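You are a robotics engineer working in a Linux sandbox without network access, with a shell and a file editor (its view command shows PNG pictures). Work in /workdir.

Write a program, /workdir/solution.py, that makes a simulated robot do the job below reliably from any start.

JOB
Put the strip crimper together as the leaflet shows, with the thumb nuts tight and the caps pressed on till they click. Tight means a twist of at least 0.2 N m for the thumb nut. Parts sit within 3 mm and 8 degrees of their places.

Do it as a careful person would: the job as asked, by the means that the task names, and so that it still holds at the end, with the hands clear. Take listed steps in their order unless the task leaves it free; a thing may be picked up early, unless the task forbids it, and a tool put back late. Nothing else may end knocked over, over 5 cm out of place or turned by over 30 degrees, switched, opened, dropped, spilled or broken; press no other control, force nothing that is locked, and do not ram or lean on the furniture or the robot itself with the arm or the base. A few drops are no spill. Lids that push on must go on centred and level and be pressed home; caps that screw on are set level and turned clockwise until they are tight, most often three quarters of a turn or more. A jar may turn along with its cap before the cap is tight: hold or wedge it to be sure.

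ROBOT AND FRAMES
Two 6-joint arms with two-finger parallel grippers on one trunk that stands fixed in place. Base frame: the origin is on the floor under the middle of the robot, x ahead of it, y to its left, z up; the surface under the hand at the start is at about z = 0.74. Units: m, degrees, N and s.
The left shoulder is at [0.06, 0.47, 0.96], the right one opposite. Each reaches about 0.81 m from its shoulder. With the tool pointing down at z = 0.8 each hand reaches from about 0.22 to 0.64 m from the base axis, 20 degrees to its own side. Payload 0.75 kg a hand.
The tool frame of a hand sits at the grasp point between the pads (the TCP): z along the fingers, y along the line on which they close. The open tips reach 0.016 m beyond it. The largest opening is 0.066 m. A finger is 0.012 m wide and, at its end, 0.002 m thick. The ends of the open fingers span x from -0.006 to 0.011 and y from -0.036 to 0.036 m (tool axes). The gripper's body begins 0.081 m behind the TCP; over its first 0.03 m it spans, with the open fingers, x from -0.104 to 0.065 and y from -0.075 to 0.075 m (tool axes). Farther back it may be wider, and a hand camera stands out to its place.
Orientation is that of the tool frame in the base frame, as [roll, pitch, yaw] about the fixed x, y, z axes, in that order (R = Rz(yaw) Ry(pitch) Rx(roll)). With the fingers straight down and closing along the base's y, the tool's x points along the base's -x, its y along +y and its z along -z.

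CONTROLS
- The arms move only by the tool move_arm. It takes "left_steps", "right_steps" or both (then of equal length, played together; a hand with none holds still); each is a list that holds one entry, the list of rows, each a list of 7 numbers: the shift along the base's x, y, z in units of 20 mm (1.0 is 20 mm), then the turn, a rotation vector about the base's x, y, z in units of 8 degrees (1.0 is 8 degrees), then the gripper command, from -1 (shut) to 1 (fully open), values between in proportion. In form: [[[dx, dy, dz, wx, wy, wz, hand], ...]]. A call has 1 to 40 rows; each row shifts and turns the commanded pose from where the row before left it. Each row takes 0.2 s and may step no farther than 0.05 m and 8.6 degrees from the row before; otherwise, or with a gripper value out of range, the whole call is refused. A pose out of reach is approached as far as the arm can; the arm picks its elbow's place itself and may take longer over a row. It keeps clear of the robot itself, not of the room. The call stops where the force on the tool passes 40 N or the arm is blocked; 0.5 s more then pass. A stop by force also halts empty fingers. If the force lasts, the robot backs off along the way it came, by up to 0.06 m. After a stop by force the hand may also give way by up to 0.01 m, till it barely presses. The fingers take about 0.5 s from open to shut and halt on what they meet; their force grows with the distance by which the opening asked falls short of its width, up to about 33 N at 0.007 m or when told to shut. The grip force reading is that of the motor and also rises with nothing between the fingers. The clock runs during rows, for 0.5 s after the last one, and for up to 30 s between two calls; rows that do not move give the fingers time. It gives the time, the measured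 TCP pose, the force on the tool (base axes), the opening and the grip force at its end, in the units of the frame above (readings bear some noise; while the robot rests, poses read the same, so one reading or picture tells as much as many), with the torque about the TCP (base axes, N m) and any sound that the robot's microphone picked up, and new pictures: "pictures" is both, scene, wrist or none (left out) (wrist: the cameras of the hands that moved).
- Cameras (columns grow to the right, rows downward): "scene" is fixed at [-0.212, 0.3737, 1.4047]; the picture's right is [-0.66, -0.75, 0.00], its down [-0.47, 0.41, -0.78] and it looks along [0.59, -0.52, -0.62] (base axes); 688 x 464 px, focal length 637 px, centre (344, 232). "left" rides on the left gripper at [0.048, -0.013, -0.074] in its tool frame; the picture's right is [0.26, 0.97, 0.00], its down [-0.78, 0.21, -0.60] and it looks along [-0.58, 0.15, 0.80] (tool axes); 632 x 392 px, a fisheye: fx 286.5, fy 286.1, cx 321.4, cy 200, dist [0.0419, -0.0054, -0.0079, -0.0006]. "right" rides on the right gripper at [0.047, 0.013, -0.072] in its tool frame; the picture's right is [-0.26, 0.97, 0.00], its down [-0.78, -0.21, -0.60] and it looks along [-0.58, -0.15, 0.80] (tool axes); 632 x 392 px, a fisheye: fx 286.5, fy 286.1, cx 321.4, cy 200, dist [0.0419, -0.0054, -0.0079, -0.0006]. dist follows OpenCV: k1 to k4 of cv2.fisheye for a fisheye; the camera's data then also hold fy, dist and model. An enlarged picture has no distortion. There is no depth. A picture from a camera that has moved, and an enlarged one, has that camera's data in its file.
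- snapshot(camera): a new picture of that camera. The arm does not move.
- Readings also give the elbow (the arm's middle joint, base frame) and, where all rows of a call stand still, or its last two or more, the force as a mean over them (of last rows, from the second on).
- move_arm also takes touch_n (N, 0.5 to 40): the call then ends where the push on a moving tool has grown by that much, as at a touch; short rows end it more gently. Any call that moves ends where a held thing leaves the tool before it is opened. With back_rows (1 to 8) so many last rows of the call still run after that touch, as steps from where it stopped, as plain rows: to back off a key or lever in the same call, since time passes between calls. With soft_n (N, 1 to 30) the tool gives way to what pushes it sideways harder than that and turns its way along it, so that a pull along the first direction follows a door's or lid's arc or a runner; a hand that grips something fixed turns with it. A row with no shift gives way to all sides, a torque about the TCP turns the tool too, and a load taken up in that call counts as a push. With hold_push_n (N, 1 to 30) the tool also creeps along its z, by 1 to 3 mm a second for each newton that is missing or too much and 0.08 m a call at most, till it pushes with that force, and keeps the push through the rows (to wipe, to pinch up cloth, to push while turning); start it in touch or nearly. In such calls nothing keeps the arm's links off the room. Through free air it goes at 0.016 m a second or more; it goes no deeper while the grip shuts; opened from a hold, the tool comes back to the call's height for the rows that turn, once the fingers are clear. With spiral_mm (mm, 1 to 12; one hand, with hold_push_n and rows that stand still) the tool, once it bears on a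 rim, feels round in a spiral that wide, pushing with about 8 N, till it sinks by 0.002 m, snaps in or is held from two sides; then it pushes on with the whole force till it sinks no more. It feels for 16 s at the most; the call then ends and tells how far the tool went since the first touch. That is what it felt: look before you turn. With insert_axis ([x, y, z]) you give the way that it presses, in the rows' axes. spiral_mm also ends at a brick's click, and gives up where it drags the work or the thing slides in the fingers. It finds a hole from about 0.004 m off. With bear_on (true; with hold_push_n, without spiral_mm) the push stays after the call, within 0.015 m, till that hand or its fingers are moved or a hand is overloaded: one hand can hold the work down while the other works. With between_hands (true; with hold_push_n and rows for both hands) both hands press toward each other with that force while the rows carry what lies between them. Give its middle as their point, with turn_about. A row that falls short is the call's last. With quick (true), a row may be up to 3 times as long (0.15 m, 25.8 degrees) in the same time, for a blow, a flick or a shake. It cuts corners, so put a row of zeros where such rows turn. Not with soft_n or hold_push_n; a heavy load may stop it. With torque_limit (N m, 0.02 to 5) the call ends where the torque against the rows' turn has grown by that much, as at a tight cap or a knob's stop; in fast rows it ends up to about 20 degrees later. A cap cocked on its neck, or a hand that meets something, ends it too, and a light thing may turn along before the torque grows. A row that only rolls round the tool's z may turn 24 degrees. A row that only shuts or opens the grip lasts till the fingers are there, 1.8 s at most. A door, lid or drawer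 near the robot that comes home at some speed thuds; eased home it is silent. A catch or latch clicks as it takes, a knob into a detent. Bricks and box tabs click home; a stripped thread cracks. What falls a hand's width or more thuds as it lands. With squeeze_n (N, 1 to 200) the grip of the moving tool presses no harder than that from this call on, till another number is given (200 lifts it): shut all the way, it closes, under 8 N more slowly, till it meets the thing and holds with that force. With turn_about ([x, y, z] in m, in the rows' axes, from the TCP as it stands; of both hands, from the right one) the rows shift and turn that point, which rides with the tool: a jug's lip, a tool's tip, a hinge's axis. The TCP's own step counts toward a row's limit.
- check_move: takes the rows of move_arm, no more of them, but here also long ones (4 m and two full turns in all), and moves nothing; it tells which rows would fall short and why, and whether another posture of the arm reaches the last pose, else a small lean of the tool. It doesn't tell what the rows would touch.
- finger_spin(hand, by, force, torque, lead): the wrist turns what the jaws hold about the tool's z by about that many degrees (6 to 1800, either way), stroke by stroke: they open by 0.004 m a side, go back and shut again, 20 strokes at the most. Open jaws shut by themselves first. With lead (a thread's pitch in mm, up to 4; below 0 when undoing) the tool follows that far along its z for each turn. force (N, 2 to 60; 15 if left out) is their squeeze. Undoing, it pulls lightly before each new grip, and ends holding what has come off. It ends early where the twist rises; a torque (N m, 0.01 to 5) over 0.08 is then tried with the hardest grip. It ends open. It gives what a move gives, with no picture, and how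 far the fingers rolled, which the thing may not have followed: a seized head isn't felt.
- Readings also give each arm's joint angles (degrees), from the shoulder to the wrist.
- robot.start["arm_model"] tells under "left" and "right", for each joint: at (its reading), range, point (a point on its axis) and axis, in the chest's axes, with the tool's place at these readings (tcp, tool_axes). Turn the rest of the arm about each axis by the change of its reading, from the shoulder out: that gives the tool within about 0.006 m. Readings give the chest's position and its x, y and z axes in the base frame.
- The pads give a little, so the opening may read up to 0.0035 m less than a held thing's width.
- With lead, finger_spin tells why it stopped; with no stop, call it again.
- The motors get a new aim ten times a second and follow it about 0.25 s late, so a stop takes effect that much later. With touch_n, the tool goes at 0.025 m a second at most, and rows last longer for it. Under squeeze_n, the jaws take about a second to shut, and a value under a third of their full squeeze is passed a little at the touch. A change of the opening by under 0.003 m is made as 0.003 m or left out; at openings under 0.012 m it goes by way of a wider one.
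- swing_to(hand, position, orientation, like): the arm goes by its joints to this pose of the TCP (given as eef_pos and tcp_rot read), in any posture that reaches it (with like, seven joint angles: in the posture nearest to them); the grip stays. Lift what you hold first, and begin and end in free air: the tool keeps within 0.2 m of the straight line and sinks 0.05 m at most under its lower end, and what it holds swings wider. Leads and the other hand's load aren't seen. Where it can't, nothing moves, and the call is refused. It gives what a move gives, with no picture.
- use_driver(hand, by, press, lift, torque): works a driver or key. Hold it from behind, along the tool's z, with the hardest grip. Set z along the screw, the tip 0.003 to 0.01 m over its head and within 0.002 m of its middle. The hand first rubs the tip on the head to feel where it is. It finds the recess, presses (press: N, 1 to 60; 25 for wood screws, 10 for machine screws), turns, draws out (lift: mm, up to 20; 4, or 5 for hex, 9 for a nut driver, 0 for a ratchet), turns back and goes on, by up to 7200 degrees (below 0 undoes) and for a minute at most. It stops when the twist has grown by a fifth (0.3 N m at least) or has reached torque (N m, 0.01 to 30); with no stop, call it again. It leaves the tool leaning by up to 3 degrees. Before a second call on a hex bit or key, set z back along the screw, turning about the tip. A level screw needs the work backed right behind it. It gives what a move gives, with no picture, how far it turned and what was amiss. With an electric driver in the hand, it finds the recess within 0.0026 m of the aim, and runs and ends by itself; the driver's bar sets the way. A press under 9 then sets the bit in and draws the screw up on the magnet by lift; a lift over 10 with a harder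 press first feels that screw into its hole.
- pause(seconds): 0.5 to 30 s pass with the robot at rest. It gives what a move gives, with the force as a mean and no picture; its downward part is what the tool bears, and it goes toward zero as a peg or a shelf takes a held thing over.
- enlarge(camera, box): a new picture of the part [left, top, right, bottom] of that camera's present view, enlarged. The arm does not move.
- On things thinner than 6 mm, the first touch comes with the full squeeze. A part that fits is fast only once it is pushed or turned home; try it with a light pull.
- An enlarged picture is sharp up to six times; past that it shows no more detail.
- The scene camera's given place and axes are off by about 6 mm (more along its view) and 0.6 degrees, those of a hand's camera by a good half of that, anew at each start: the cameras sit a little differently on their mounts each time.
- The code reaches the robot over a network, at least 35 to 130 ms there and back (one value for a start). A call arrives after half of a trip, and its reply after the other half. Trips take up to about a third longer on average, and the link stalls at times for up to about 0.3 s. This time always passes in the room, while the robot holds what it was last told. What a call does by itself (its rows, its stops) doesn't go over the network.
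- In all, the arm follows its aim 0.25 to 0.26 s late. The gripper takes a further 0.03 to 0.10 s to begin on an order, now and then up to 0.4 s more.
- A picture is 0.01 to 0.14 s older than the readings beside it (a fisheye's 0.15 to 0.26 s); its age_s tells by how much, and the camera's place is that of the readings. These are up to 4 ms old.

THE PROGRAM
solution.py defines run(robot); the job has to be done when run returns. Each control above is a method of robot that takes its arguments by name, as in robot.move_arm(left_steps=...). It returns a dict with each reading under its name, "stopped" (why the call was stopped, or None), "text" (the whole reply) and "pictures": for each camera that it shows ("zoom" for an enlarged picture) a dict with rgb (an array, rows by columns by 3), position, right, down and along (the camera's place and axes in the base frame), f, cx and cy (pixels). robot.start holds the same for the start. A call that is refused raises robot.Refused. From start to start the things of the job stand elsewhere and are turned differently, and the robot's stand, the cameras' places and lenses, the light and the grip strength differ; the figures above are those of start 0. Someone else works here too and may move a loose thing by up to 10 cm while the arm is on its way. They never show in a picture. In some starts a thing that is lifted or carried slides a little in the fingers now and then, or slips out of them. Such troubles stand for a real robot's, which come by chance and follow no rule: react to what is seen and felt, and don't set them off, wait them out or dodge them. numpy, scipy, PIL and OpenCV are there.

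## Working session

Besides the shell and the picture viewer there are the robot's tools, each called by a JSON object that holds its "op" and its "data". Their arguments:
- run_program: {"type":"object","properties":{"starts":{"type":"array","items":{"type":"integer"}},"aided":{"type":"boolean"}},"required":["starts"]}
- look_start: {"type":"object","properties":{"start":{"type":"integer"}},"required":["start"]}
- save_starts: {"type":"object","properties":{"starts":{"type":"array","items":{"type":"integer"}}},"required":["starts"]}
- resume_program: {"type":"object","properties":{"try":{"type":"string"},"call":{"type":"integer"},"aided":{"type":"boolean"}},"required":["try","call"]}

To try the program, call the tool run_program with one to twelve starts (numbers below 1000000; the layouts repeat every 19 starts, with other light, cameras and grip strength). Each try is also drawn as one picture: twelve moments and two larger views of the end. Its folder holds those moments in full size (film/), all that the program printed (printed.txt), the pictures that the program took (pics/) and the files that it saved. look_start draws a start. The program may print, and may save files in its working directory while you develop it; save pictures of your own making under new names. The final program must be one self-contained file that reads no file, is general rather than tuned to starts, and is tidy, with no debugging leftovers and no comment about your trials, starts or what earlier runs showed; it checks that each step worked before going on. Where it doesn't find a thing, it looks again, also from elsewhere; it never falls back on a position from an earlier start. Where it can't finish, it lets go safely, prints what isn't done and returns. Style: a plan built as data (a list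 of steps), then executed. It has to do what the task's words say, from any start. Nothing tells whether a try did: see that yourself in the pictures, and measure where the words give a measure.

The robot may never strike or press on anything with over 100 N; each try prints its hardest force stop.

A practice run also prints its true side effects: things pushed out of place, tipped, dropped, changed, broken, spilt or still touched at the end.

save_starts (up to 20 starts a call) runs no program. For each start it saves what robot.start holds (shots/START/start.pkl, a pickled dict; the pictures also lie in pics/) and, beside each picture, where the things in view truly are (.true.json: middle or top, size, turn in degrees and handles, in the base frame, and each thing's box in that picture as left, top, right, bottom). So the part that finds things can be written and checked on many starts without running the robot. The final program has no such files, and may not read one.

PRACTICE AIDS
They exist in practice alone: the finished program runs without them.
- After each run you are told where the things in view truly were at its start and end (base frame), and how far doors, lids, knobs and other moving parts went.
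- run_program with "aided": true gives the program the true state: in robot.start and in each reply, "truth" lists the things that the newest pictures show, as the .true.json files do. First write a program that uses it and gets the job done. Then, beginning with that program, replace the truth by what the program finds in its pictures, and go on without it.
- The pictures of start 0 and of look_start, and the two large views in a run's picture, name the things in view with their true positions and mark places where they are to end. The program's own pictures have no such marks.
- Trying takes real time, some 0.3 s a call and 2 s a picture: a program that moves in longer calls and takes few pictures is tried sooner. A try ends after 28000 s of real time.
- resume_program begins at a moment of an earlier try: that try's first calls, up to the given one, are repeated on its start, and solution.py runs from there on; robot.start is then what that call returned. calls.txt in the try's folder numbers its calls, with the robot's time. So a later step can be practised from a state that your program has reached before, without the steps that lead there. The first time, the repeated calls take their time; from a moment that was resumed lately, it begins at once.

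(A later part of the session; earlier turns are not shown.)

{"op": "run_program", "data": {"starts": [422,423,424,425,426,427,428,429,430,431,432,433]}}

```text
start 422: the program ran to its end; ended at 1635 s after 1218 calls; force stops 0; side effects: none; picture: runs/037_start422/film.png
truly, at the start (base frame, m): crimper base middle [0.343, -0.149, 0.784], turned -97.0 degrees; steel bush middle [0.455, 0.035, 0.761], turned -90.0 degrees; bronze collar middle [0.305, 0.035, 0.748], turned -90.0 degrees; spacer sleeve middle [0.315, 0.158, 0.761], turned 118.0 degrees; guide roller middle [0.318, 0.297, 0.755], turned 144.0 degrees; bronze collar middle [0.305, -0.345, 0.748], turned -90.0 degrees; spacer sleeve middle [0.305, -0.397, 0.761], turned -90.0 degrees; guide roller middle [0.316, -0.503, 0.759], turned 93.0 degrees; plain fluted roller middle [0.38, 0.045, 0.756], turned -90.0 degrees; driving roller middle [0.372, -0.355, 0.767], turned -90.0 degrees; bridge plate middle [0.46, -0.425, 0.756], turned -90.0 degrees; turning knob middle [0.438, -0.586, 0.75], turned 46.0 degrees; guide cap middle [0.397, 0.162, 0.75], turned 150.0 degrees; guide cap middle [0.329, -0.639, 0.746], turned -26.0 degrees; thumb nut middle [0.373, 0.307, 0.747], turned 147.0 degrees; thumb nut middle [0.37, 0.215, 0.751], turned -32.0 degrees
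truly, at the end (base frame, m): crimper base middle [0.343, -0.15, 0.784], turned -97.0 degrees; steel bush middle [0.367, -0.131, 0.773], turned -139.0 degrees; bronze collar middle [0.362, -0.174, 0.76], turned -77.0 degrees; spacer sleeve middle [0.355, -0.229, 0.773], turned 80.0 degrees; guide roller middle [0.302, -0.169, 0.771], turned 176.0 degrees; guide roller middle [0.308, -0.122, 0.771], turned -155.0 degrees; plain fluted roller middle [0.368, -0.131, 0.777], turned 112.0 degrees; driving roller middle [0.362, -0.174, 0.788], turned -37.0 degrees; bridge plate middle [0.365, -0.152, 0.793], turned -97.0 degrees; turning knob middle [0.362, -0.174, 0.81], turned -157.0 degrees; guide cap middle [0.302, -0.168, 0.793], turned 174.0 degrees; guide cap middle [0.308, -0.122, 0.793], turned 119.0 degrees; thumb nut middle [0.355, -0.23, 0.804], turned 58.0 degrees; thumb nut middle [0.367, -0.131, 0.804], turned -60.0 degrees; thumb nut middle [0.374, -0.075, 0.804], turned -38.0 degrees; axle cap middle [0.362, -0.174, 0.828], turned 142.0 degrees
The strip crimper is assembled.

start 423: the program ran to its end; ended at 1409 s after 1119 calls; force stops 0; side effects: none; picture: runs/037_start423/film.png
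truly, at the start (base frame, m): crimper base middle [0.324, -0.247, 0.784], turned -50.0 degrees; steel bush middle [0.455, -0.065, 0.761], turned -90.0 degrees; bronze collar middle [0.305, -0.065, 0.748], turned -90.0 degrees; spacer sleeve middle [0.348, 0.211, 0.757], turned -102.0 degrees; guide roller middle [0.41, 0.195, 0.755], turned 71.0 degrees; bronze collar middle [0.295, -0.441, 0.748], turned -89.0 degrees; spacer sleeve middle [0.296, -0.493, 0.761], turned -89.0 degrees; guide roller middle [0.318, -0.533, 0.759], turned 159.0 degrees; plain fluted roller middle [0.38, -0.055, 0.756], turned -90.0 degrees; driving roller middle [0.362, -0.449, 0.767], turned -89.0 degrees; bridge plate middle [0.451, -0.518, 0.756], turned -89.0 degrees; turning knob middle [0.391, -0.715, 0.75], turned -4.0 degrees; guide cap middle [0.388, 0.006, 0.75], turned -29.0 degrees; guide cap middle [0.408, -0.607, 0.75], turned -150.0 degrees; thumb nut middle [0.348, 0.033, 0.751], turned 112.0 degrees; thumb nut middle [0.373, 0.115, 0.751], turned -54.0 degrees
truly, at the end (base frame, m): crimper base middle [0.322, -0.249, 0.784], turned -49.0 degrees; bronze collar middle [0.353, -0.251, 0.76], turned -166.0 degrees; spacer sleeve middle [0.389, -0.294, 0.773], turned 167.0 degrees; guide roller middle [0.308, -0.292, 0.771], turned -18.0 degrees; bronze collar middle [0.325, -0.218, 0.76], turned 31.0 degrees; spacer sleeve middle [0.288, -0.176, 0.773], turned 12.0 degrees; guide roller middle [0.278, -0.256, 0.771], turned 138.0 degrees; plain fluted roller middle [0.325, -0.218, 0.777], turned -40.0 degrees; driving roller middle [0.353, -0.252, 0.788], turned -128.0 degrees; bridge plate middle [0.339, -0.235, 0.793], turned -50.0 degrees; turning knob middle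 [0.352, -0.252, 0.81], turned 51.0 degrees; guide cap middle [0.308, -0.292, 0.793], turned -116.0 degrees; guide cap middle [0.278, -0.256, 0.793], turned -1.0 degrees; thumb nut middle [0.324, -0.218, 0.804], turned 164.0 degrees; thumb nut middle [0.288, -0.176, 0.804], turned -15.0 degrees; thumb nut middle [0.389, -0.294, 0.804], turned 33.0 degrees
The strip crimper is assembled.

start 424: the program ran to its end; ended at 1634 s after 1333 calls; force stops 0; side effects: none; picture: runs/037_start424/film.png
truly, at the start (base frame, m): crimper base middle [0.375, -0.107, 0.784], turned -77.0 degrees; steel bush middle [0.505, 0.085, 0.761], turned -90.0 degrees; bronze collar middle [0.355, 0.085, 0.748], turned -90.0 degrees; spacer sleeve middle [0.36, 0.215, 0.761], turned -60.0 degrees; guide roller middle [0.32, 0.176, 0.759], turned 12.0 degrees; bronze collar middle [0.355, -0.295, 0.748], turned -90.0 degrees; spacer sleeve middle [0.355, -0.347, 0.761], turned -90.0 degrees; guide roller middle [0.342, -0.436, 0.759], turned -105.0 degrees; plain fluted roller middle [0.43, 0.095, 0.756], turned -90.0 degrees; driving roller middle [0.422, -0.305, 0.767], turned -90.0 degrees; bridge plate middle [0.51, -0.375, 0.756], turned -90.0 degrees; turning knob middle [0.442, -0.477, 0.754], turned 9.0 degrees; guide cap middle [0.394, 0.241, 0.75], turned -11.0 degrees; guide cap middle [0.417, -0.419, 0.75], turned -177.0 degrees; thumb nut middle [0.448, 0.245, 0.751], turned 139.0 degrees; thumb nut middle [0.37, 0.347, 0.747], turned -78.0 degrees
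truly, at the end (base frame, m): crimper base middle [0.375, -0.108, 0.784], turned -77.0 degrees; steel bush middle [0.391, -0.082, 0.773], turned -98.0 degrees; bronze collar middle [0.401, -0.124, 0.76], turned -67.0 degrees; spacer sleeve middle [0.414, -0.179, 0.773], turned -177.0 degrees; guide roller middle [0.343, -0.139, 0.771], turned -15.0 degrees; spacer sleeve middle [0.378, -0.027, 0.773], turned -38.0 degrees; guide roller middle [0.332, -0.093, 0.771], turned 7.0 degrees; plain fluted roller middle [0.391, -0.082, 0.777], turned -127.0 degrees; driving roller middle [0.401, -0.124, 0.788], turned -18.0 degrees; bridge plate middle [0.397, -0.103, 0.793], turned -77.0 degrees; turning knob middle [0.401, -0.124, 0.81], turned 163.0 degrees; guide cap middle [0.343, -0.139, 0.793], turned 12.0 degrees; guide cap middle [0.332, -0.094, 0.793], turned -65.0 degrees; thumb nut middle [0.391, -0.082, 0.804], turned 106.0 degrees; thumb nut middle [0.414, -0.179, 0.804], turned -138.0 degrees; thumb nut middle [0.378, -0.027, 0.804], turned -154.0 degrees
The strip crimper is assembled.

start 425: the program ran to its end; ended at 1428 s after 1100 calls; force stops 0; side effects: none; picture: runs/037_start425/film.png
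truly, at the start (base frame, m): crimper base middle [0.381, -0.215, 0.784], turned 157.0 degrees; steel bush middle [0.486, -0.04, 0.761], turned -95.0 degrees; bronze collar middle [0.337, -0.028, 0.748], turned -95.0 degrees; spacer sleeve middle [0.371, 0.049, 0.761], turned 68.0 degrees; guide roller middle [0.445, 0.139, 0.759], turned 75.0 degrees; bronze collar middle [0.347, -0.396, 0.748], turned -90.0 degrees; spacer sleeve middle [0.347, -0.448, 0.761], turned -90.0 degrees; guide roller middle [0.309, -0.483, 0.759], turned -18.0 degrees; plain fluted roller middle [0.412, -0.024, 0.756], turned -95.0 degrees; driving roller middle [0.414, -0.406, 0.767], turned -90.0 degrees; bridge plate middle [0.502, -0.476, 0.756], turned -90.0 degrees; turning knob middle [0.414, -0.486, 0.754], turned -90.0 degrees; guide cap middle [0.431, 0.049, 0.75], turned -122.0 degrees; guide cap middle [0.436, -0.641, 0.746], turned 3.0 degrees; thumb nut middle [0.359, 0.248, 0.747], turned 11.0 degrees; thumb nut middle [0.297, 0.259, 0.747], turned 85.0 degrees
truly, at the end (base frame, m): crimper base middle [0.379, -0.216, 0.784], turned 158.0 degrees; steel bush middle [0.391, -0.245, 0.773], turned 170.0 degrees; bronze collar middle [0.351, -0.229, 0.76], turned 164.0 degrees; spacer sleeve middle [0.299, -0.207, 0.773], turned 156.0 degrees; guide roller middle [0.372, -0.173, 0.771], turned 53.0 degrees; bronze collar middle [0.391, -0.245, 0.76], turned -122.0 degrees; spacer sleeve middle [0.443, -0.267, 0.773], turned -102.0 degrees; guide roller middle [0.416, -0.19, 0.771], turned 20.0 degrees; plain fluted roller middle [0.392, -0.245, 0.777], turned 158.0 degrees; driving roller middle [0.351, -0.228, 0.788], turned -112.0 degrees; bridge plate middle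 [0.371, -0.237, 0.793], turned 157.0 degrees; turning knob middle [0.351, -0.228, 0.81], turned -112.0 degrees; guide cap middle [0.372, -0.172, 0.793], turned -94.0 degrees; guide cap middle [0.416, -0.19, 0.793], turned 72.0 degrees; thumb nut middle [0.299, -0.207, 0.804], turned -7.0 degrees; thumb nut middle [0.443, -0.267, 0.804], turned 47.0 degrees
The strip crimper is assembled.

start 426: the program ran to its end; ended at 1332 s after 1109 calls; force stops 0; side effects: none; picture: runs/037_start426/film.png
truly, at the start (base frame, m): crimper base middle [0.378, -0.286, 0.784], turned 166.0 degrees; steel bush middle [0.494, -0.064, 0.761], turned -88.0 degrees; bronze collar middle [0.344, -0.07, 0.748], turned -88.0 degrees; spacer sleeve middle [0.301, -0.007, 0.761], turned -141.0 degrees; guide roller middle [0.384, 0.18, 0.755], turned 90.0 degrees; bronze collar middle [0.355, -0.445, 0.748], turned -90.0 degrees; spacer sleeve middle [0.355, -0.497, 0.761], turned -90.0 degrees; guide roller middle [0.419, -0.52, 0.759], turned 142.0 degrees; plain fluted roller middle [0.419, -0.057, 0.756], turned -88.0 degrees; driving roller middle [0.422, -0.455, 0.767], turned -90.0 degrees; bridge plate middle [0.51, -0.525, 0.756], turned -90.0 degrees; turning knob middle [0.411, -0.734, 0.75], turned 176.0 degrees; guide cap middle [0.328, 0.124, 0.75], turned 16.0 degrees; guide cap middle [0.421, -0.575, 0.75], turned -9.0 degrees; thumb nut middle [0.381, 0.07, 0.751], turned 162.0 degrees; thumb nut middle [0.384, 0.116, 0.751], turned -13.0 degrees
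truly, at the end (base frame, m): crimper base middle [0.376, -0.29, 0.784], turned 164.0 degrees; bronze collar middle [0.349, -0.305, 0.76], turned -154.0 degrees; spacer sleeve middle [0.295, -0.289, 0.773], turned 162.0 degrees; guide roller middle [0.364, -0.246, 0.771], turned 54.0 degrees; spacer sleeve middle [0.445, -0.332, 0.773], turned -86.0 degrees; guide roller middle [0.409, -0.26, 0.771], turned -174.0 degrees; plain fluted roller middle [0.391, -0.317, 0.777], turned -146.0 degrees; driving roller middle [0.349, -0.305, 0.788], turned -96.0 degrees; bridge plate middle [0.37, -0.31, 0.793], turned 164.0 degrees; turning knob middle [0.349, -0.305, 0.81], turned -156.0 degrees; guide cap middle [0.364, -0.247, 0.793], turned 1.0 degrees; guide cap middle [0.409, -0.26, 0.793], turned 46.0 degrees; thumb nut middle [0.391, -0.317, 0.804], turned 50.0 degrees; thumb nut middle [0.295, -0.289, 0.804], turned -100.0 degrees; thumb nut middle [0.445, -0.333, 0.804], turned -2.0 degrees; axle cap middle [0.349, -0.305, 0.828], turned -172.0 degrees
The strip crimper is assembled.

start 427: the program ran to its end; ended at 1359 s after 1123 calls; force stops 0; side effects: none; picture: runs/037_start427/film.png
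truly, at the start (base frame, m): crimper base middle [0.439, -0.228, 0.784], turned -163.0 degrees; steel bush middle [0.494, -0.006, 0.761], turned -86.0 degrees; bronze collar middle [0.344, -0.017, 0.748], turned -86.0 degrees; spacer sleeve middle [0.377, 0.067, 0.761], turned 178.0 degrees; guide roller middle [0.364, 0.139, 0.759], turned 48.0 degrees; bronze collar middle [0.342, -0.383, 0.748], turned -92.0 degrees; spacer sleeve middle [0.34, -0.435, 0.761], turned -92.0 degrees; guide roller middle [0.461, -0.632, 0.755], turned -111.0 degrees; plain fluted roller middle [0.418, -0.002, 0.756], turned -86.0 degrees; driving roller middle [0.408, -0.396, 0.767], turned -92.0 degrees; bridge plate middle [0.493, -0.469, 0.756], turned -92.0 degrees; turning knob middle [0.34, -0.621, 0.75], turned -22.0 degrees; guide cap middle [0.314, 0.177, 0.75], turned -143.0 degrees; guide cap middle [0.352, -0.545, 0.75], turned -92.0 degrees; thumb nut middle [0.309, 0.107, 0.751], turned -137.0 degrees; thumb nut middle [0.429, 0.053, 0.751], turned 27.0 degrees
truly, at the end (base frame, m): crimper base middle [0.439, -0.229, 0.784], turned -163.0 degrees; bronze collar middle [0.425, -0.256, 0.76], turned -119.0 degrees; spacer sleeve middle [0.371, -0.273, 0.773], turned 147.0 degrees; guide roller middle [0.405, -0.2, 0.771], turned 42.0 degrees; bronze collar middle [0.467, -0.243, 0.76], turned -96.0 degrees; spacer sleeve middle [0.52, -0.227, 0.773], turned -76.0 degrees; guide roller middle [0.451, -0.186, 0.771], turned -34.0 degrees; plain fluted roller middle [0.467, -0.243, 0.777], turned -123.0 degrees; driving roller middle [0.425, -0.256, 0.788], turned -93.0 degrees; bridge plate middle [0.446, -0.25, 0.793], turned -163.0 degrees; turning knob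 middle [0.425, -0.256, 0.81], turned 87.0 degrees; guide cap middle [0.406, -0.199, 0.793], turned -144.0 degrees; guide cap middle [0.451, -0.185, 0.793], turned -25.0 degrees; thumb nut middle [0.467, -0.243, 0.804], turned 132.0 degrees; thumb nut middle [0.52, -0.227, 0.804], turned -46.0 degrees; thumb nut middle [0.371, -0.273, 0.804], turned 162.0 degrees
The strip crimper is assembled.

start 428: the program ran to its end; ended at 1675 s after 1413 calls; force stops 0; side effects: none; picture: runs/037_start428/film.png
truly, at the start (base frame, m): crimper base middle [0.445, -0.19, 0.784], turned 17.0 degrees; steel bush middle [0.513, -0.025, 0.761], turned -88.0 degrees; bronze collar middle [0.363, -0.031, 0.748], turned -88.0 degrees; spacer sleeve middle [0.438, 0.071, 0.761], turned -91.0 degrees; guide roller middle [0.291, 0.214, 0.755], turned -83.0 degrees; bronze collar middle [0.365, -0.382, 0.748], turned -90.0 degrees; spacer sleeve middle [0.365, -0.434, 0.761], turned -90.0 degrees; guide roller middle [0.312, -0.669, 0.755], turned -178.0 degrees; plain fluted roller middle [0.438, -0.018, 0.756], turned -88.0 degrees; driving roller middle [0.432, -0.393, 0.767], turned -90.0 degrees; bridge plate middle [0.52, -0.463, 0.756], turned -90.0 degrees; turning knob middle [0.432, -0.473, 0.754], turned -90.0 degrees; guide cap middle [0.319, 0.048, 0.75], turned -45.0 degrees; guide cap middle [0.337, -0.602, 0.746], turned -114.0 degrees; thumb nut middle [0.455, 0.269, 0.747], turned -22.0 degrees; thumb nut middle [0.371, 0.242, 0.747], turned 12.0 degrees
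truly, at the end (base frame, m): crimper base middle [0.443, -0.192, 0.784], turned 18.0 degrees; bronze collar middle [0.457, -0.164, 0.76], turned -121.0 degrees; spacer sleeve middle [0.51, -0.147, 0.773], turned -114.0 degrees; guide roller middle [0.478, -0.221, 0.771], turned 177.0 degrees; bronze collar middle [0.416, -0.178, 0.76], turned -82.0 degrees; spacer sleeve middle [0.363, -0.195, 0.773], turned -33.0 degrees; guide roller middle [0.433, -0.235, 0.771], turned -120.0 degrees; plain fluted roller middle [0.416, -0.178, 0.777], turned -92.0 degrees; driving roller middle [0.457, -0.165, 0.788], turned -61.0 degrees; bridge plate middle [0.436, -0.171, 0.793], turned 18.0 degrees; turning knob middle [0.457, -0.164, 0.81], turned -62.0 degrees; guide cap middle [0.477, -0.221, 0.793], turned -79.0 degrees; guide cap middle [0.433, -0.235, 0.793], turned -55.0 degrees; thumb nut middle [0.51, -0.147, 0.804], turned -121.0 degrees; thumb nut middle [0.362, -0.196, 0.804], turned -64.0 degrees; thumb nut middle [0.416, -0.178, 0.804], turned -161.0 degrees
The strip crimper is assembled.

start 429: the program ran to its end; ended at 1514 s after 1198 calls; force stops 0; side effects: none; picture: runs/037_start429/film.png
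truly, at the start (base frame, m): crimper base middle [0.422, -0.1, 0.784], turned 64.0 degrees; steel bush middle [0.505, 0.085, 0.761], turned -90.0 degrees; bronze collar middle [0.355, 0.085, 0.748], turned -90.0 degrees; spacer sleeve middle [0.367, 0.352, 0.757], turned -35.0 degrees; guide roller middle [0.317, 0.191, 0.759], turned -114.0 degrees; bronze collar middle [0.318, -0.287, 0.748], turned -89.0 degrees; spacer sleeve middle [0.319, -0.339, 0.761], turned -89.0 degrees; guide roller middle [0.311, -0.455, 0.759], turned -75.0 degrees; plain fluted roller middle [0.43, 0.095, 0.756], turned -90.0 degrees; driving roller middle [0.385, -0.296, 0.767], turned -89.0 degrees; bridge plate middle [0.475, -0.363, 0.756], turned -89.0 degrees; turning knob middle [0.373, -0.422, 0.754], turned -107.0 degrees; guide cap middle [0.425, 0.155, 0.75], turned -120.0 degrees; guide cap middle [0.34, -0.539, 0.746], turned 112.0 degrees; thumb nut middle [0.28, 0.346, 0.747], turned -47.0 degrees; thumb nut middle [0.423, 0.248, 0.751], turned -147.0 degrees
truly, at the end (base frame, m): crimper base middle [0.405, -0.117, 0.784], turned 70.0 degrees; bronze collar middle [0.392, -0.089, 0.76], turned -93.0 degrees; spacer sleeve middle [0.411, -0.036, 0.773], turned -56.0 degrees; guide roller middle [0.449, -0.108, 0.771], turned -174.0 degrees; bronze collar middle [0.377, -0.13, 0.76], turned -49.0 degrees; spacer sleeve middle [0.358, -0.183, 0.773], turned -39.0 degrees; guide roller middle [0.433, -0.152, 0.771], turned -76.0 degrees; plain fluted roller middle [0.377, -0.13, 0.777], turned -80.0 degrees; driving roller middle [0.392, -0.089, 0.788], turned -30.0 degrees; bridge plate middle [0.384, -0.11, 0.793], turned 70.0 degrees; turning knob middle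 [0.392, -0.089, 0.81], turned -30.0 degrees; guide cap middle [0.449, -0.108, 0.793], turned -159.0 degrees; guide cap middle [0.433, -0.152, 0.793], turned 160.0 degrees; thumb nut middle [0.411, -0.036, 0.804], turned -101.0 degrees; thumb nut middle [0.358, -0.183, 0.804], turned -147.0 degrees; thumb nut middle [0.377, -0.13, 0.804], turned -3.0 degrees
The strip crimper is assembled.

start 430: the program ran to its end; ended at 665 s after 447 calls; force stops 0; side effects: none; picture: runs/037_start430/film.png
truly, at the start (base frame, m): crimper base middle [0.495, -0.268, 0.784], turned 9.0 degrees; steel bush middle [0.565, -0.071, 0.761], turned -90.0 degrees; bronze collar middle [0.415, -0.072, 0.748], turned -90.0 degrees; spacer sleeve middle [0.372, 0.095, 0.761], turned -27.0 degrees; guide roller middle [0.42, 0.211, 0.755], turned -156.0 degrees; bronze collar middle [0.406, -0.427, 0.748], turned -93.0 degrees; spacer sleeve middle [0.404, -0.479, 0.761], turned -93.0 degrees; guide roller middle [0.472, -0.507, 0.759], turned 38.0 degrees; plain fluted roller middle [0.49, -0.061, 0.756], turned -90.0 degrees; driving roller middle [0.473, -0.441, 0.767], turned -93.0 degrees; bridge plate middle [0.557, -0.515, 0.756], turned -93.0 degrees; turning knob middle [0.366, -0.685, 0.75], turned 144.0 degrees; guide cap middle [0.321, 0.061, 0.746], turned 172.0 degrees; guide cap middle [0.477, -0.689, 0.746], turned 5.0 degrees; thumb nut middle [0.407, 0.006, 0.751], turned 18.0 degrees; thumb nut middle [0.316, 0.106, 0.747], turned -27.0 degrees
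truly, at the end (base frame, m): crimper base middle [0.495, -0.268, 0.784], turned 9.0 degrees; steel bush middle [0.471, -0.249, 0.773], turned -122.0 degrees; bronze collar middle [0.513, -0.243, 0.76], turned -150.0 degrees; spacer sleeve middle [0.57, -0.234, 0.773], turned -98.0 degrees; guide roller middle [0.42, 0.211, 0.755], turned -156.0 degrees; bronze collar middle [0.471, -0.249, 0.76], turned -95.0 degrees; guide roller middle [0.472, -0.507, 0.759], turned 38.0 degrees; plain fluted roller middle [0.491, -0.185, 0.763], turned -38.0 degrees; driving roller middle [0.473, -0.441, 0.767], turned -93.0 degrees; bridge plate middle [0.557, -0.515, 0.756], turned -93.0 degrees; turning knob middle [0.366, -0.685, 0.75], turned 144.0 degrees; guide cap middle [0.321, 0.061, 0.746], turned 172.0 degrees; guide cap middle [0.477, -0.689, 0.746], turned 5.0 degrees; thumb nut middle [0.406, 0.01, 0.751], turned 18.0 degrees; thumb nut middle [0.316, 0.106, 0.747], turned -27.0 degrees; thumb nut middle [0.524, 0.171, 0.747], turned 136.0 degrees
Stopped: no plain roller is to be seen. Not done: plain roller, driving roller, guide roller, guide roller, green cap, green cap, bridge plate, thumb nut, thumb nut, thumb nut, knob, red cap.

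start 431: the program ran to its end; ended at 1468 s after 1139 calls; force stops 0; side effects: none; picture: runs/037_start431/film.png
truly, at the start (base frame, m): crimper base middle [0.404, -0.116, 0.784], turned 24.0 degrees; steel bush middle [0.505, 0.085, 0.761], turned -90.0 degrees; bronze collar middle [0.355, 0.085, 0.748], turned -90.0 degrees; spacer sleeve middle [0.315, 0.142, 0.761], turned -2.0 degrees; guide roller middle [0.288, 0.202, 0.755], turned 92.0 degrees; bronze collar middle [0.333, -0.286, 0.748], turned -90.0 degrees; spacer sleeve middle [0.332, -0.338, 0.761], turned -90.0 degrees; guide roller middle [0.313, -0.387, 0.759], turned 27.0 degrees; plain fluted roller middle [0.43, 0.095, 0.756], turned -90.0 degrees; driving roller middle [0.4, -0.296, 0.767], turned -90.0 degrees; bridge plate middle [0.487, -0.367, 0.756], turned -90.0 degrees; turning knob middle [0.479, -0.54, 0.75], turned -12.0 degrees; guide cap middle [0.333, 0.204, 0.75], turned -62.0 degrees; guide cap middle [0.409, -0.449, 0.75], turned -28.0 degrees; thumb nut middle [0.448, 0.186, 0.751], turned 60.0 degrees; thumb nut middle [0.356, 0.245, 0.751], turned -109.0 degrees
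truly, at the end (base frame, m): crimper base middle [0.4, -0.12, 0.784], turned 25.0 degrees; steel bush middle [0.37, -0.11, 0.773], turned -114.0 degrees; bronze collar middle [0.41, -0.091, 0.76], turned -135.0 degrees; spacer sleeve middle [0.46, -0.067, 0.773], turned -27.0 degrees; guide roller middle [0.437, -0.145, 0.771], turned -13.0 degrees; bronze collar middle [0.37, -0.11, 0.76], turned -95.0 degrees; spacer sleeve middle [0.32, -0.133, 0.773], turned -45.0 degrees; guide roller middle [0.394, -0.165, 0.771], turned 43.0 degrees; plain fluted roller middle [0.37, -0.11, 0.777], turned -105.0 degrees; driving roller middle [0.41, -0.091, 0.788], turned -75.0 degrees; bridge plate middle [0.391, -0.1, 0.793], turned 25.0 degrees; turning knob middle [0.41, -0.091, 0.81], turned -14.0 degrees; guide cap middle [0.437, -0.145, 0.793], turned -127.0 degrees; guide cap middle [0.395, -0.165, 0.793], turned -23.0 degrees; thumb nut middle [0.37, -0.11, 0.804], turned -2.0 degrees; thumb nut middle [0.32, -0.134, 0.804], turned -171.0 degrees
The strip crimper is assembled.

start 432: the program ran to its end; ended at 1437 s after 1171 calls; force stops 0; side effects: none; picture: runs/037_start432/film.png
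truly, at the start (base frame, m): crimper base middle [0.375, -0.159, 0.784], turned 21.0 degrees; steel bush middle [0.455, 0.035, 0.761], turned -90.0 degrees; bronze collar middle [0.305, 0.035, 0.748], turned -90.0 degrees; spacer sleeve middle [0.274, 0.173, 0.761], turned 116.0 degrees; guide roller middle [0.358, 0.172, 0.759], turned -57.0 degrees; bronze collar middle [0.292, -0.338, 0.748], turned -88.0 degrees; spacer sleeve middle [0.294, -0.39, 0.761], turned -88.0 degrees; guide roller middle [0.394, -0.446, 0.759], turned 65.0 degrees; plain fluted roller middle [0.38, 0.045, 0.756], turned -90.0 degrees; driving roller middle [0.359, -0.346, 0.767], turned -88.0 degrees; bridge plate middle [0.45, -0.412, 0.756], turned -88.0 degrees; turning knob middle [0.318, -0.63, 0.75], turned 69.0 degrees; guide cap middle [0.396, 0.099, 0.75], turned -119.0 degrees; guide cap middle [0.33, -0.508, 0.75], turned -43.0 degrees; thumb nut middle [0.354, 0.12, 0.751], turned 180.0 degrees; thumb nut middle [0.391, 0.277, 0.747], turned -92.0 degrees
truly, at the end (base frame, m): crimper base middle [0.374, -0.16, 0.784], turned 21.0 degrees; steel bush middle [0.346, -0.148, 0.773], turned -107.0 degrees; bronze collar middle [0.386, -0.132, 0.76], turned -107.0 degrees; spacer sleeve middle [0.439, -0.111, 0.773], turned 96.0 degrees; guide roller middle [0.41, -0.186, 0.771], turned -166.0 degrees; spacer sleeve middle [0.294, -0.168, 0.773], turned -35.0 degrees; guide roller middle [0.366, -0.204, 0.771], turned 87.0 degrees; plain fluted roller middle [0.346, -0.147, 0.777], turned -88.0 degrees; driving roller middle [0.386, -0.132, 0.788], turned -57.0 degrees; bridge plate middle [0.366, -0.14, 0.793], turned 21.0 degrees; turning knob middle [0.386, -0.132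, 0.81], turned 121.0 degrees; guide cap middle [0.41, -0.187, 0.793], turned -178.0 degrees; guide cap middle [0.366, -0.204, 0.793], turned -21.0 degrees; thumb nut middle [0.346, -0.147, 0.804], turned 128.0 degrees; thumb nut middle [0.439, -0.111, 0.804], turned 166.0 degrees; thumb nut middle [0.294, -0.168, 0.804], turned 143.0 degrees
The strip crimper is assembled.

start 433: the program ran to its end; ended at 1419 s after 1136 calls; force stops 0; side effects: none; picture: runs/037_start433/film.png
truly, at the start (base frame, m): crimper base middle [0.369, -0.214, 0.784], turned -5.0 degrees; steel bush middle [0.522, -0.028, 0.761], turned -87.0 degrees; bronze collar middle [0.372, -0.036, 0.748], turned -87.0 degrees; spacer sleeve middle [0.397, 0.14, 0.761], turned -91.0 degrees; guide roller middle [0.381, 0.036, 0.759], turned 34.0 degrees; bronze collar middle [0.34, -0.379, 0.748], turned -88.0 degrees; spacer sleeve middle [0.341, -0.431, 0.761], turned -88.0 degrees; guide roller middle [0.306, -0.465, 0.759], turned 128.0 degrees; plain fluted roller middle [0.446, -0.022, 0.756], turned -87.0 degrees; driving roller middle [0.407, -0.387, 0.767], turned -88.0 degrees; bridge plate middle [0.497, -0.454, 0.756], turned -88.0 degrees; turning knob middle [0.409, -0.467, 0.754], turned -88.0 degrees; guide cap middle [0.345, 0.203, 0.746], turned 66.0 degrees; guide cap middle [0.392, -0.545, 0.75], turned -64.0 degrees; thumb nut middle [0.345, 0.124, 0.751], turned -164.0 degrees; thumb nut middle [0.435, 0.155, 0.751], turned -10.0 degrees
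truly, at the end (base frame, m): crimper base middle [0.368, -0.218, 0.784], turned -5.0 degrees; bronze collar middle [0.391, -0.198, 0.76], turned -142.0 degrees; spacer sleeve middle [0.447, -0.203, 0.773], turned -151.0 degrees; guide roller middle [0.388, -0.257, 0.771], turned -72.0 degrees; spacer sleeve middle [0.292, -0.189, 0.773], turned -13.0 degrees; guide roller middle [0.341, -0.253, 0.771], turned 122.0 degrees; plain fluted roller middle [0.348, -0.194, 0.777], turned -116.0 degrees; driving roller middle [0.391, -0.198, 0.788], turned -88.0 degrees; bridge plate middle [0.37, -0.196, 0.793], turned -5.0 degrees; turning knob middle [0.391, -0.198, 0.81], turned -86.0 degrees; guide cap middle [0.388, -0.258, 0.793], turned -19.0 degrees; guide cap middle [0.341, -0.253, 0.793], turned -59.0 degrees; thumb nut middle [0.348, -0.194, 0.804], turned 120.0 degrees; thumb nut middle [0.448, -0.203, 0.804], turned -103.0 degrees; thumb nut middle [0.292, -0.188, 0.804], turned -173.0 degrees; axle cap middle [0.392, -0.198, 0.828], turned -179.0 degrees
The strip crimper is assembled.
```

```bash
cd /workdir; ls runs/037_start430 runs/037_start430/film; wc -l runs/037_start430/calls.txt; awk '$1>=225 && $1<=330 {printf "%s:%s:%s ", $1,$2,substr($4,1,1)}' runs/037_start430/calls.txt; echo; ls runs/037_start430/pics | grep png | tr '\n' ' ' | cut -c1-3000
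```

```text
runs/037_start430:
calls.txt
film
film.png
pics
printed.txt
solution.py

runs/037_start430/film:
00_0s.png
01_27s.png
02_52s.png
03_102s.png
04_129s.png
05_163s.png
06_205s.png
07_255s.png
08_316s.png
09_439s.png
10_546s.png
11_665s.png
447 runs/037_start430/calls.txt
225:283.4:s 226:285.5:m 227:285.6:e 228:288.9:m 229:289.0:e 230:289.1:e 231:289.2:e 232:291.2:m 233:291.3:e 234:293.6:m 235:293.6:e 236:296.3:m 237:296.3:e 238:296.7:e 239:299.6:m 240:301.3:m 241:301.4:e 242:302.6:m 243:303.8:m 244:305.3:m 245:306.7:m 246:308.3:m 247:311.5:m 248:311.6:e 249:311.7:e 250:312.9:m 251:312.9:e 252:313.1:e 253:314.1:m 254:315.2:m 255:316.2:m 256:320.0:m 257:320.9:m 258:322.3:m 259:323.8:m 260:325.0:m 261:325.1:e 262:326.1:m 263:327.9:m 264:327.9:e 265:329.8:m 266:331.4:m 267:331.4:e 268:332.7:m 269:334.3:m 270:335.9:m 271:337.2:m 272:338.9:m 273:341.1:m 274:341.1:e 275:343.2:m 276:344.9:m 277:345.9:m 278:347.2:m 279:349.0:m 280:350.8:m 281:350.8:e 282:352.4:m 283:354.0:m 284:354.0:e 285:355.3:m 286:356.3:m 287:357.8:m 288:358.8:m 289:360.3:m 290:361.7:m 291:363.3:m 292:365.3:m 293:366.1:s 294:366.8:s 295:368.8:m 296:368.8:e 297:371.9:m 298:371.9:e 299:372.0:e 300:372.3:e 301:374.4:m 302:374.4:e 303:376.5:m 304:376.6:e 305:379.9:m 306:380.0:e 307:383.5:m 308:383.5:e 309:386.8:m 310:389.9:m 311:390.0:e 312:394.5:m 313:396.6:m 314:396.7:e 315:400.0:m 316:403.0:m 317:403.0:e 318:407.7:m 319:410.4:m 320:410.5:e 321:413.7:m 322:416.1:m 323:416.1:e 324:418.1:m 325:418.1:e 326:420.6:m 327:423.0:m 328:423.0:e 329:425.1:m 330:425.2:e 
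000_left.png 000_right.png 000_scene.png 004_zoom.png 009_zoom.png 011_zoom.png 014_zoom.png 016_zoom.png 018_zoom.png 020_zoom.png 024_zoom.png 026_zoom.png 029_zoom.png 031_zoom.png 033_zoom.png 036_zoom.png 038_zoom.png 041_zoom.png 043_zoom.png 046_zoom.png 048_zoom.png 051_zoom.png 055_zoom.png 057_zoom.png 061_zoom.png 065_zoom.png 073_zoom.png 074_zoom.png 077_zoom.png 078_zoom.png 094_zoom.png 099_zoom.png 103_zoom.png 112_zoom.png 122_zoom.png 125_zoom.png 133_zoom.png 134_zoom.png 136_zoom.png 137_zoom.png 152_zoom.png 155_zoom.png 159_zoom.png 168_zoom.png 176_zoom.png 179_zoom.png 189_zoom.png 190_zoom.png 192_zoom.png 193_zoom.png 204_zoom.png 207_zoom.png 210_zoom.png 220_zoom.png 221_zoom.png 223_zoom.png 224_zoom.png 232_zoom.png 233_zoom.png 247_zoom.png 250_zoom.png 253_zoom.png 259_zoom.png 261_zoom.png 262_zoom.png 263_zoom.png 265_zoom.png 267_zoom.png 269_zoom.png 270_zoom.png 274_zoom.png 281_zoom.png 282_zoom.png 284_zoom.png 285_zoom.png 295_zoom.png 298_zoom.png 301_zoom.png 309_zoom.png 316_zoom.png 320_zoom.png 332_zoom.png 335_zoom.png 336_zoom.png 337_zoom.png 339_zoom.png 341_zoom.png 343_zoom.png 345_zoom.png 348_zoom.png 352_zoom.png 355_zoom.png 358_zoom.png 362_zoom.png 364_zoom.png 367_zoom.png 369_zoom.png 371_zoom.png 373_zoom.png 377_zoom.png 380_zoom.png 383_zoom.png 386_zoom.png 390_zoom.png 392_zoom.png 395_zoom.png 397_zoom.png 399_zoom.png 401_zoom.png 405_zoom.png 408_zoom.png 411_zoom.png 413_zoom.png 419_zoom.png 421_zoom.png 423_zoom.png 425_zoom.png 428_zoom.png 431_zoom.png 435_zoom.png 438_zoom.png 441_zoom.png 443_zoom.png 446_zoom.png 448_zoom.png 450_zoom.png 453_zoom.png 456_zoom.png 459_zoom.png 462_zoom.png 466_zoom.png 469_zoom.png 471_zoom.png 474_zoom.png 476_zoom.png 478_zoom.png 480_zoom.png 484_zoom.png 487_zoom.png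 490_zoom.png 492_zoom.png 
```

View /workdir/runs/037_start430/film.png

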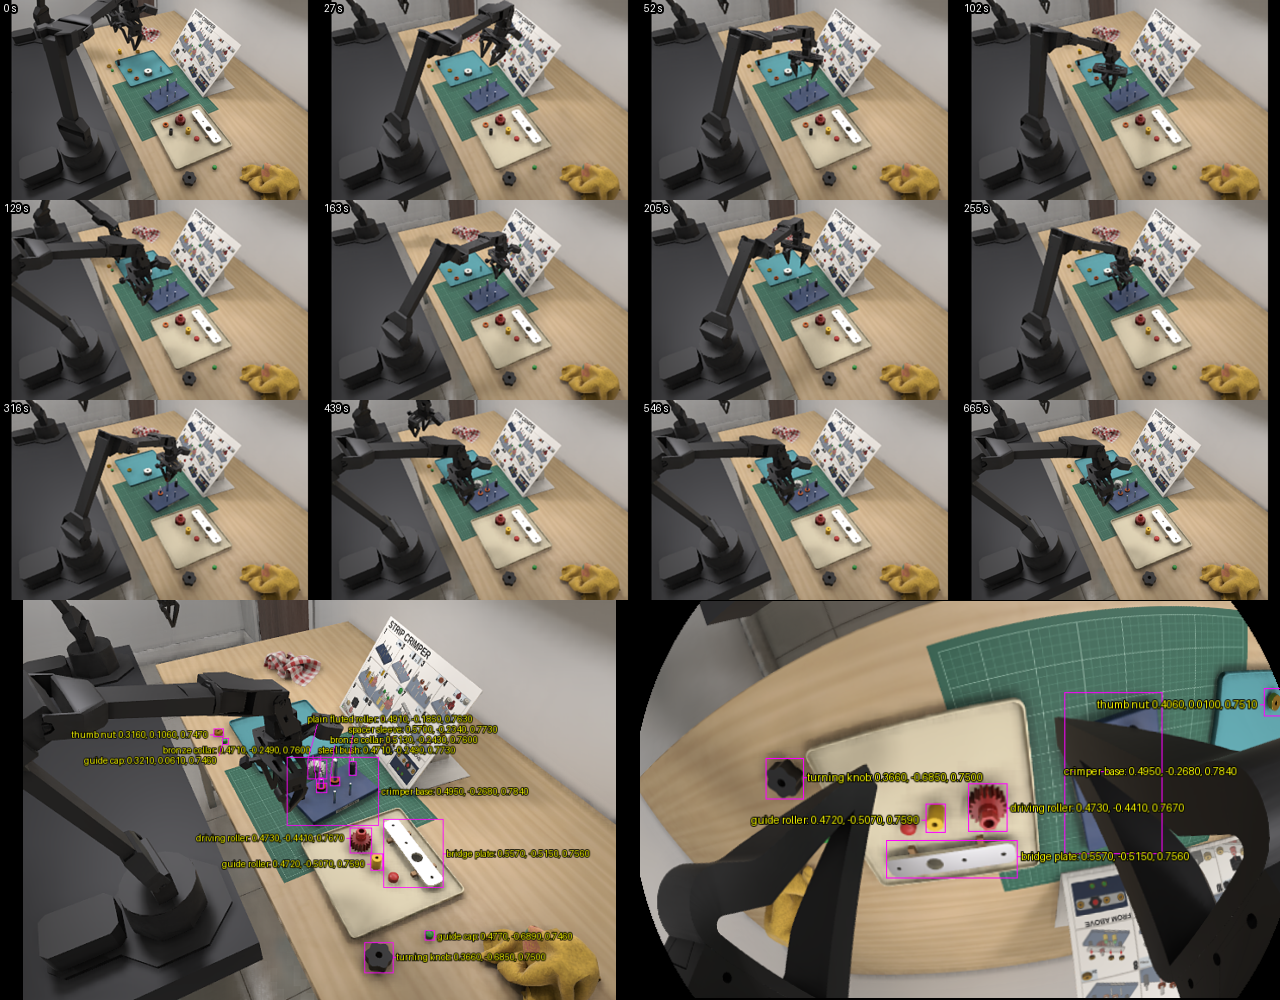

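```bash
cd /workdir; cmp solution.py tmp/final_037.py && echo same; wc -l solution.py; ls runs/037_start430/pics | tail -80; cat runs/037_start430/printed.txt
```

```text
same
1898 solution.py
383_zoom.json
383_zoom.png
386_zoom.json
386_zoom.png
390_zoom.json
390_zoom.png
392_zoom.json
392_zoom.png
395_zoom.json
395_zoom.png
397_zoom.json
397_zoom.png
399_zoom.json
399_zoom.png
401_zoom.json
401_zoom.png
405_zoom.json
405_zoom.png
408_zoom.json
408_zoom.png
411_zoom.json
411_zoom.png
413_zoom.json
413_zoom.png
419_zoom.json
419_zoom.png
421_zoom.json
421_zoom.png
423_zoom.json
423_zoom.png
425_zoom.json
425_zoom.png
428_zoom.json
428_zoom.png
431_zoom.json
431_zoom.png
435_zoom.json
435_zoom.png
438_zoom.json
438_zoom.png
441_zoom.json
441_zoom.png
443_zoom.json
443_zoom.png
446_zoom.json
446_zoom.png
448_zoom.json
448_zoom.png
450_zoom.json
450_zoom.png
453_zoom.json
453_zoom.png
456_zoom.json
456_zoom.png
459_zoom.json
459_zoom.png
462_zoom.json
462_zoom.png
466_zoom.json
466_zoom.png
469_zoom.json
469_zoom.png
471_zoom.json
471_zoom.png
474_zoom.json
474_zoom.png
476_zoom.json
476_zoom.png
478_zoom.json
478_zoom.png
480_zoom.json
480_zoom.png
484_zoom.json
484_zoom.png
487_zoom.json
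487_zoom.png
490_zoom.json
490_zoom.png
492_zoom.json
492_zoom.png
Stopped: no plain roller is to be seen. Not done: plain roller, driving roller, guide roller, guide roller, green cap, green cap, bridge plate, thumb nut, thumb nut, thumb nut, knob, red cap.
```

```bash
cd /workdir; sed -n 270,330p runs/037_start430/calls.txt | cut -c1-220
```

```text
270 335.9 s move_arm
271 337.2 s move_arm
272 338.9 s move_arm
273 341.1 s move_arm
274 341.1 s enlarge
275 343.2 s move_arm
276 344.9 s move_arm
277 345.9 s move_arm
278 347.2 s move_arm
279 349.0 s move_arm
280 350.8 s move_arm
281 350.8 s enlarge
282 352.4 s move_arm
283 354.0 s move_arm
284 354.0 s enlarge
285 355.3 s move_arm
286 356.3 s move_arm
287 357.8 s move_arm
288 358.8 s move_arm
289 360.3 s move_arm
290 361.7 s move_arm
291 363.3 s move_arm
292 365.3 s move_arm
293 366.1 s swing_to
294 366.8 s swing_to
295 368.8 s move_arm
296 368.8 s enlarge
297 371.9 s move_arm
298 371.9 s enlarge
299 372.0 s enlarge
300 372.3 s enlarge
301 374.4 s move_arm
302 374.4 s enlarge
303 376.5 s move_arm
304 376.6 s enlarge
305 379.9 s move_arm
306 380.0 s enlarge
307 383.5 s move_arm
308 383.5 s enlarge
309 386.8 s move_arm
310 389.9 s move_arm
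311 390.0 s enlarge
312 394.5 s move_arm
313 396.6 s move_arm
314 396.7 s enlarge
315 400.0 s move_arm
316 403.0 s move_arm
317 403.0 s enlarge
318 407.7 s move_arm
319 410.4 s move_arm
320 410.5 s enlarge
321 413.7 s move_arm
322 416.1 s move_arm
323 416.1 s enlarge
324 418.1 s move_arm
325 418.1 s enlarge
326 420.6 s move_arm
327 423.0 s move_arm
328 423.0 s enlarge
329 425.1 s move_arm
330 425.2 s enlarge
```

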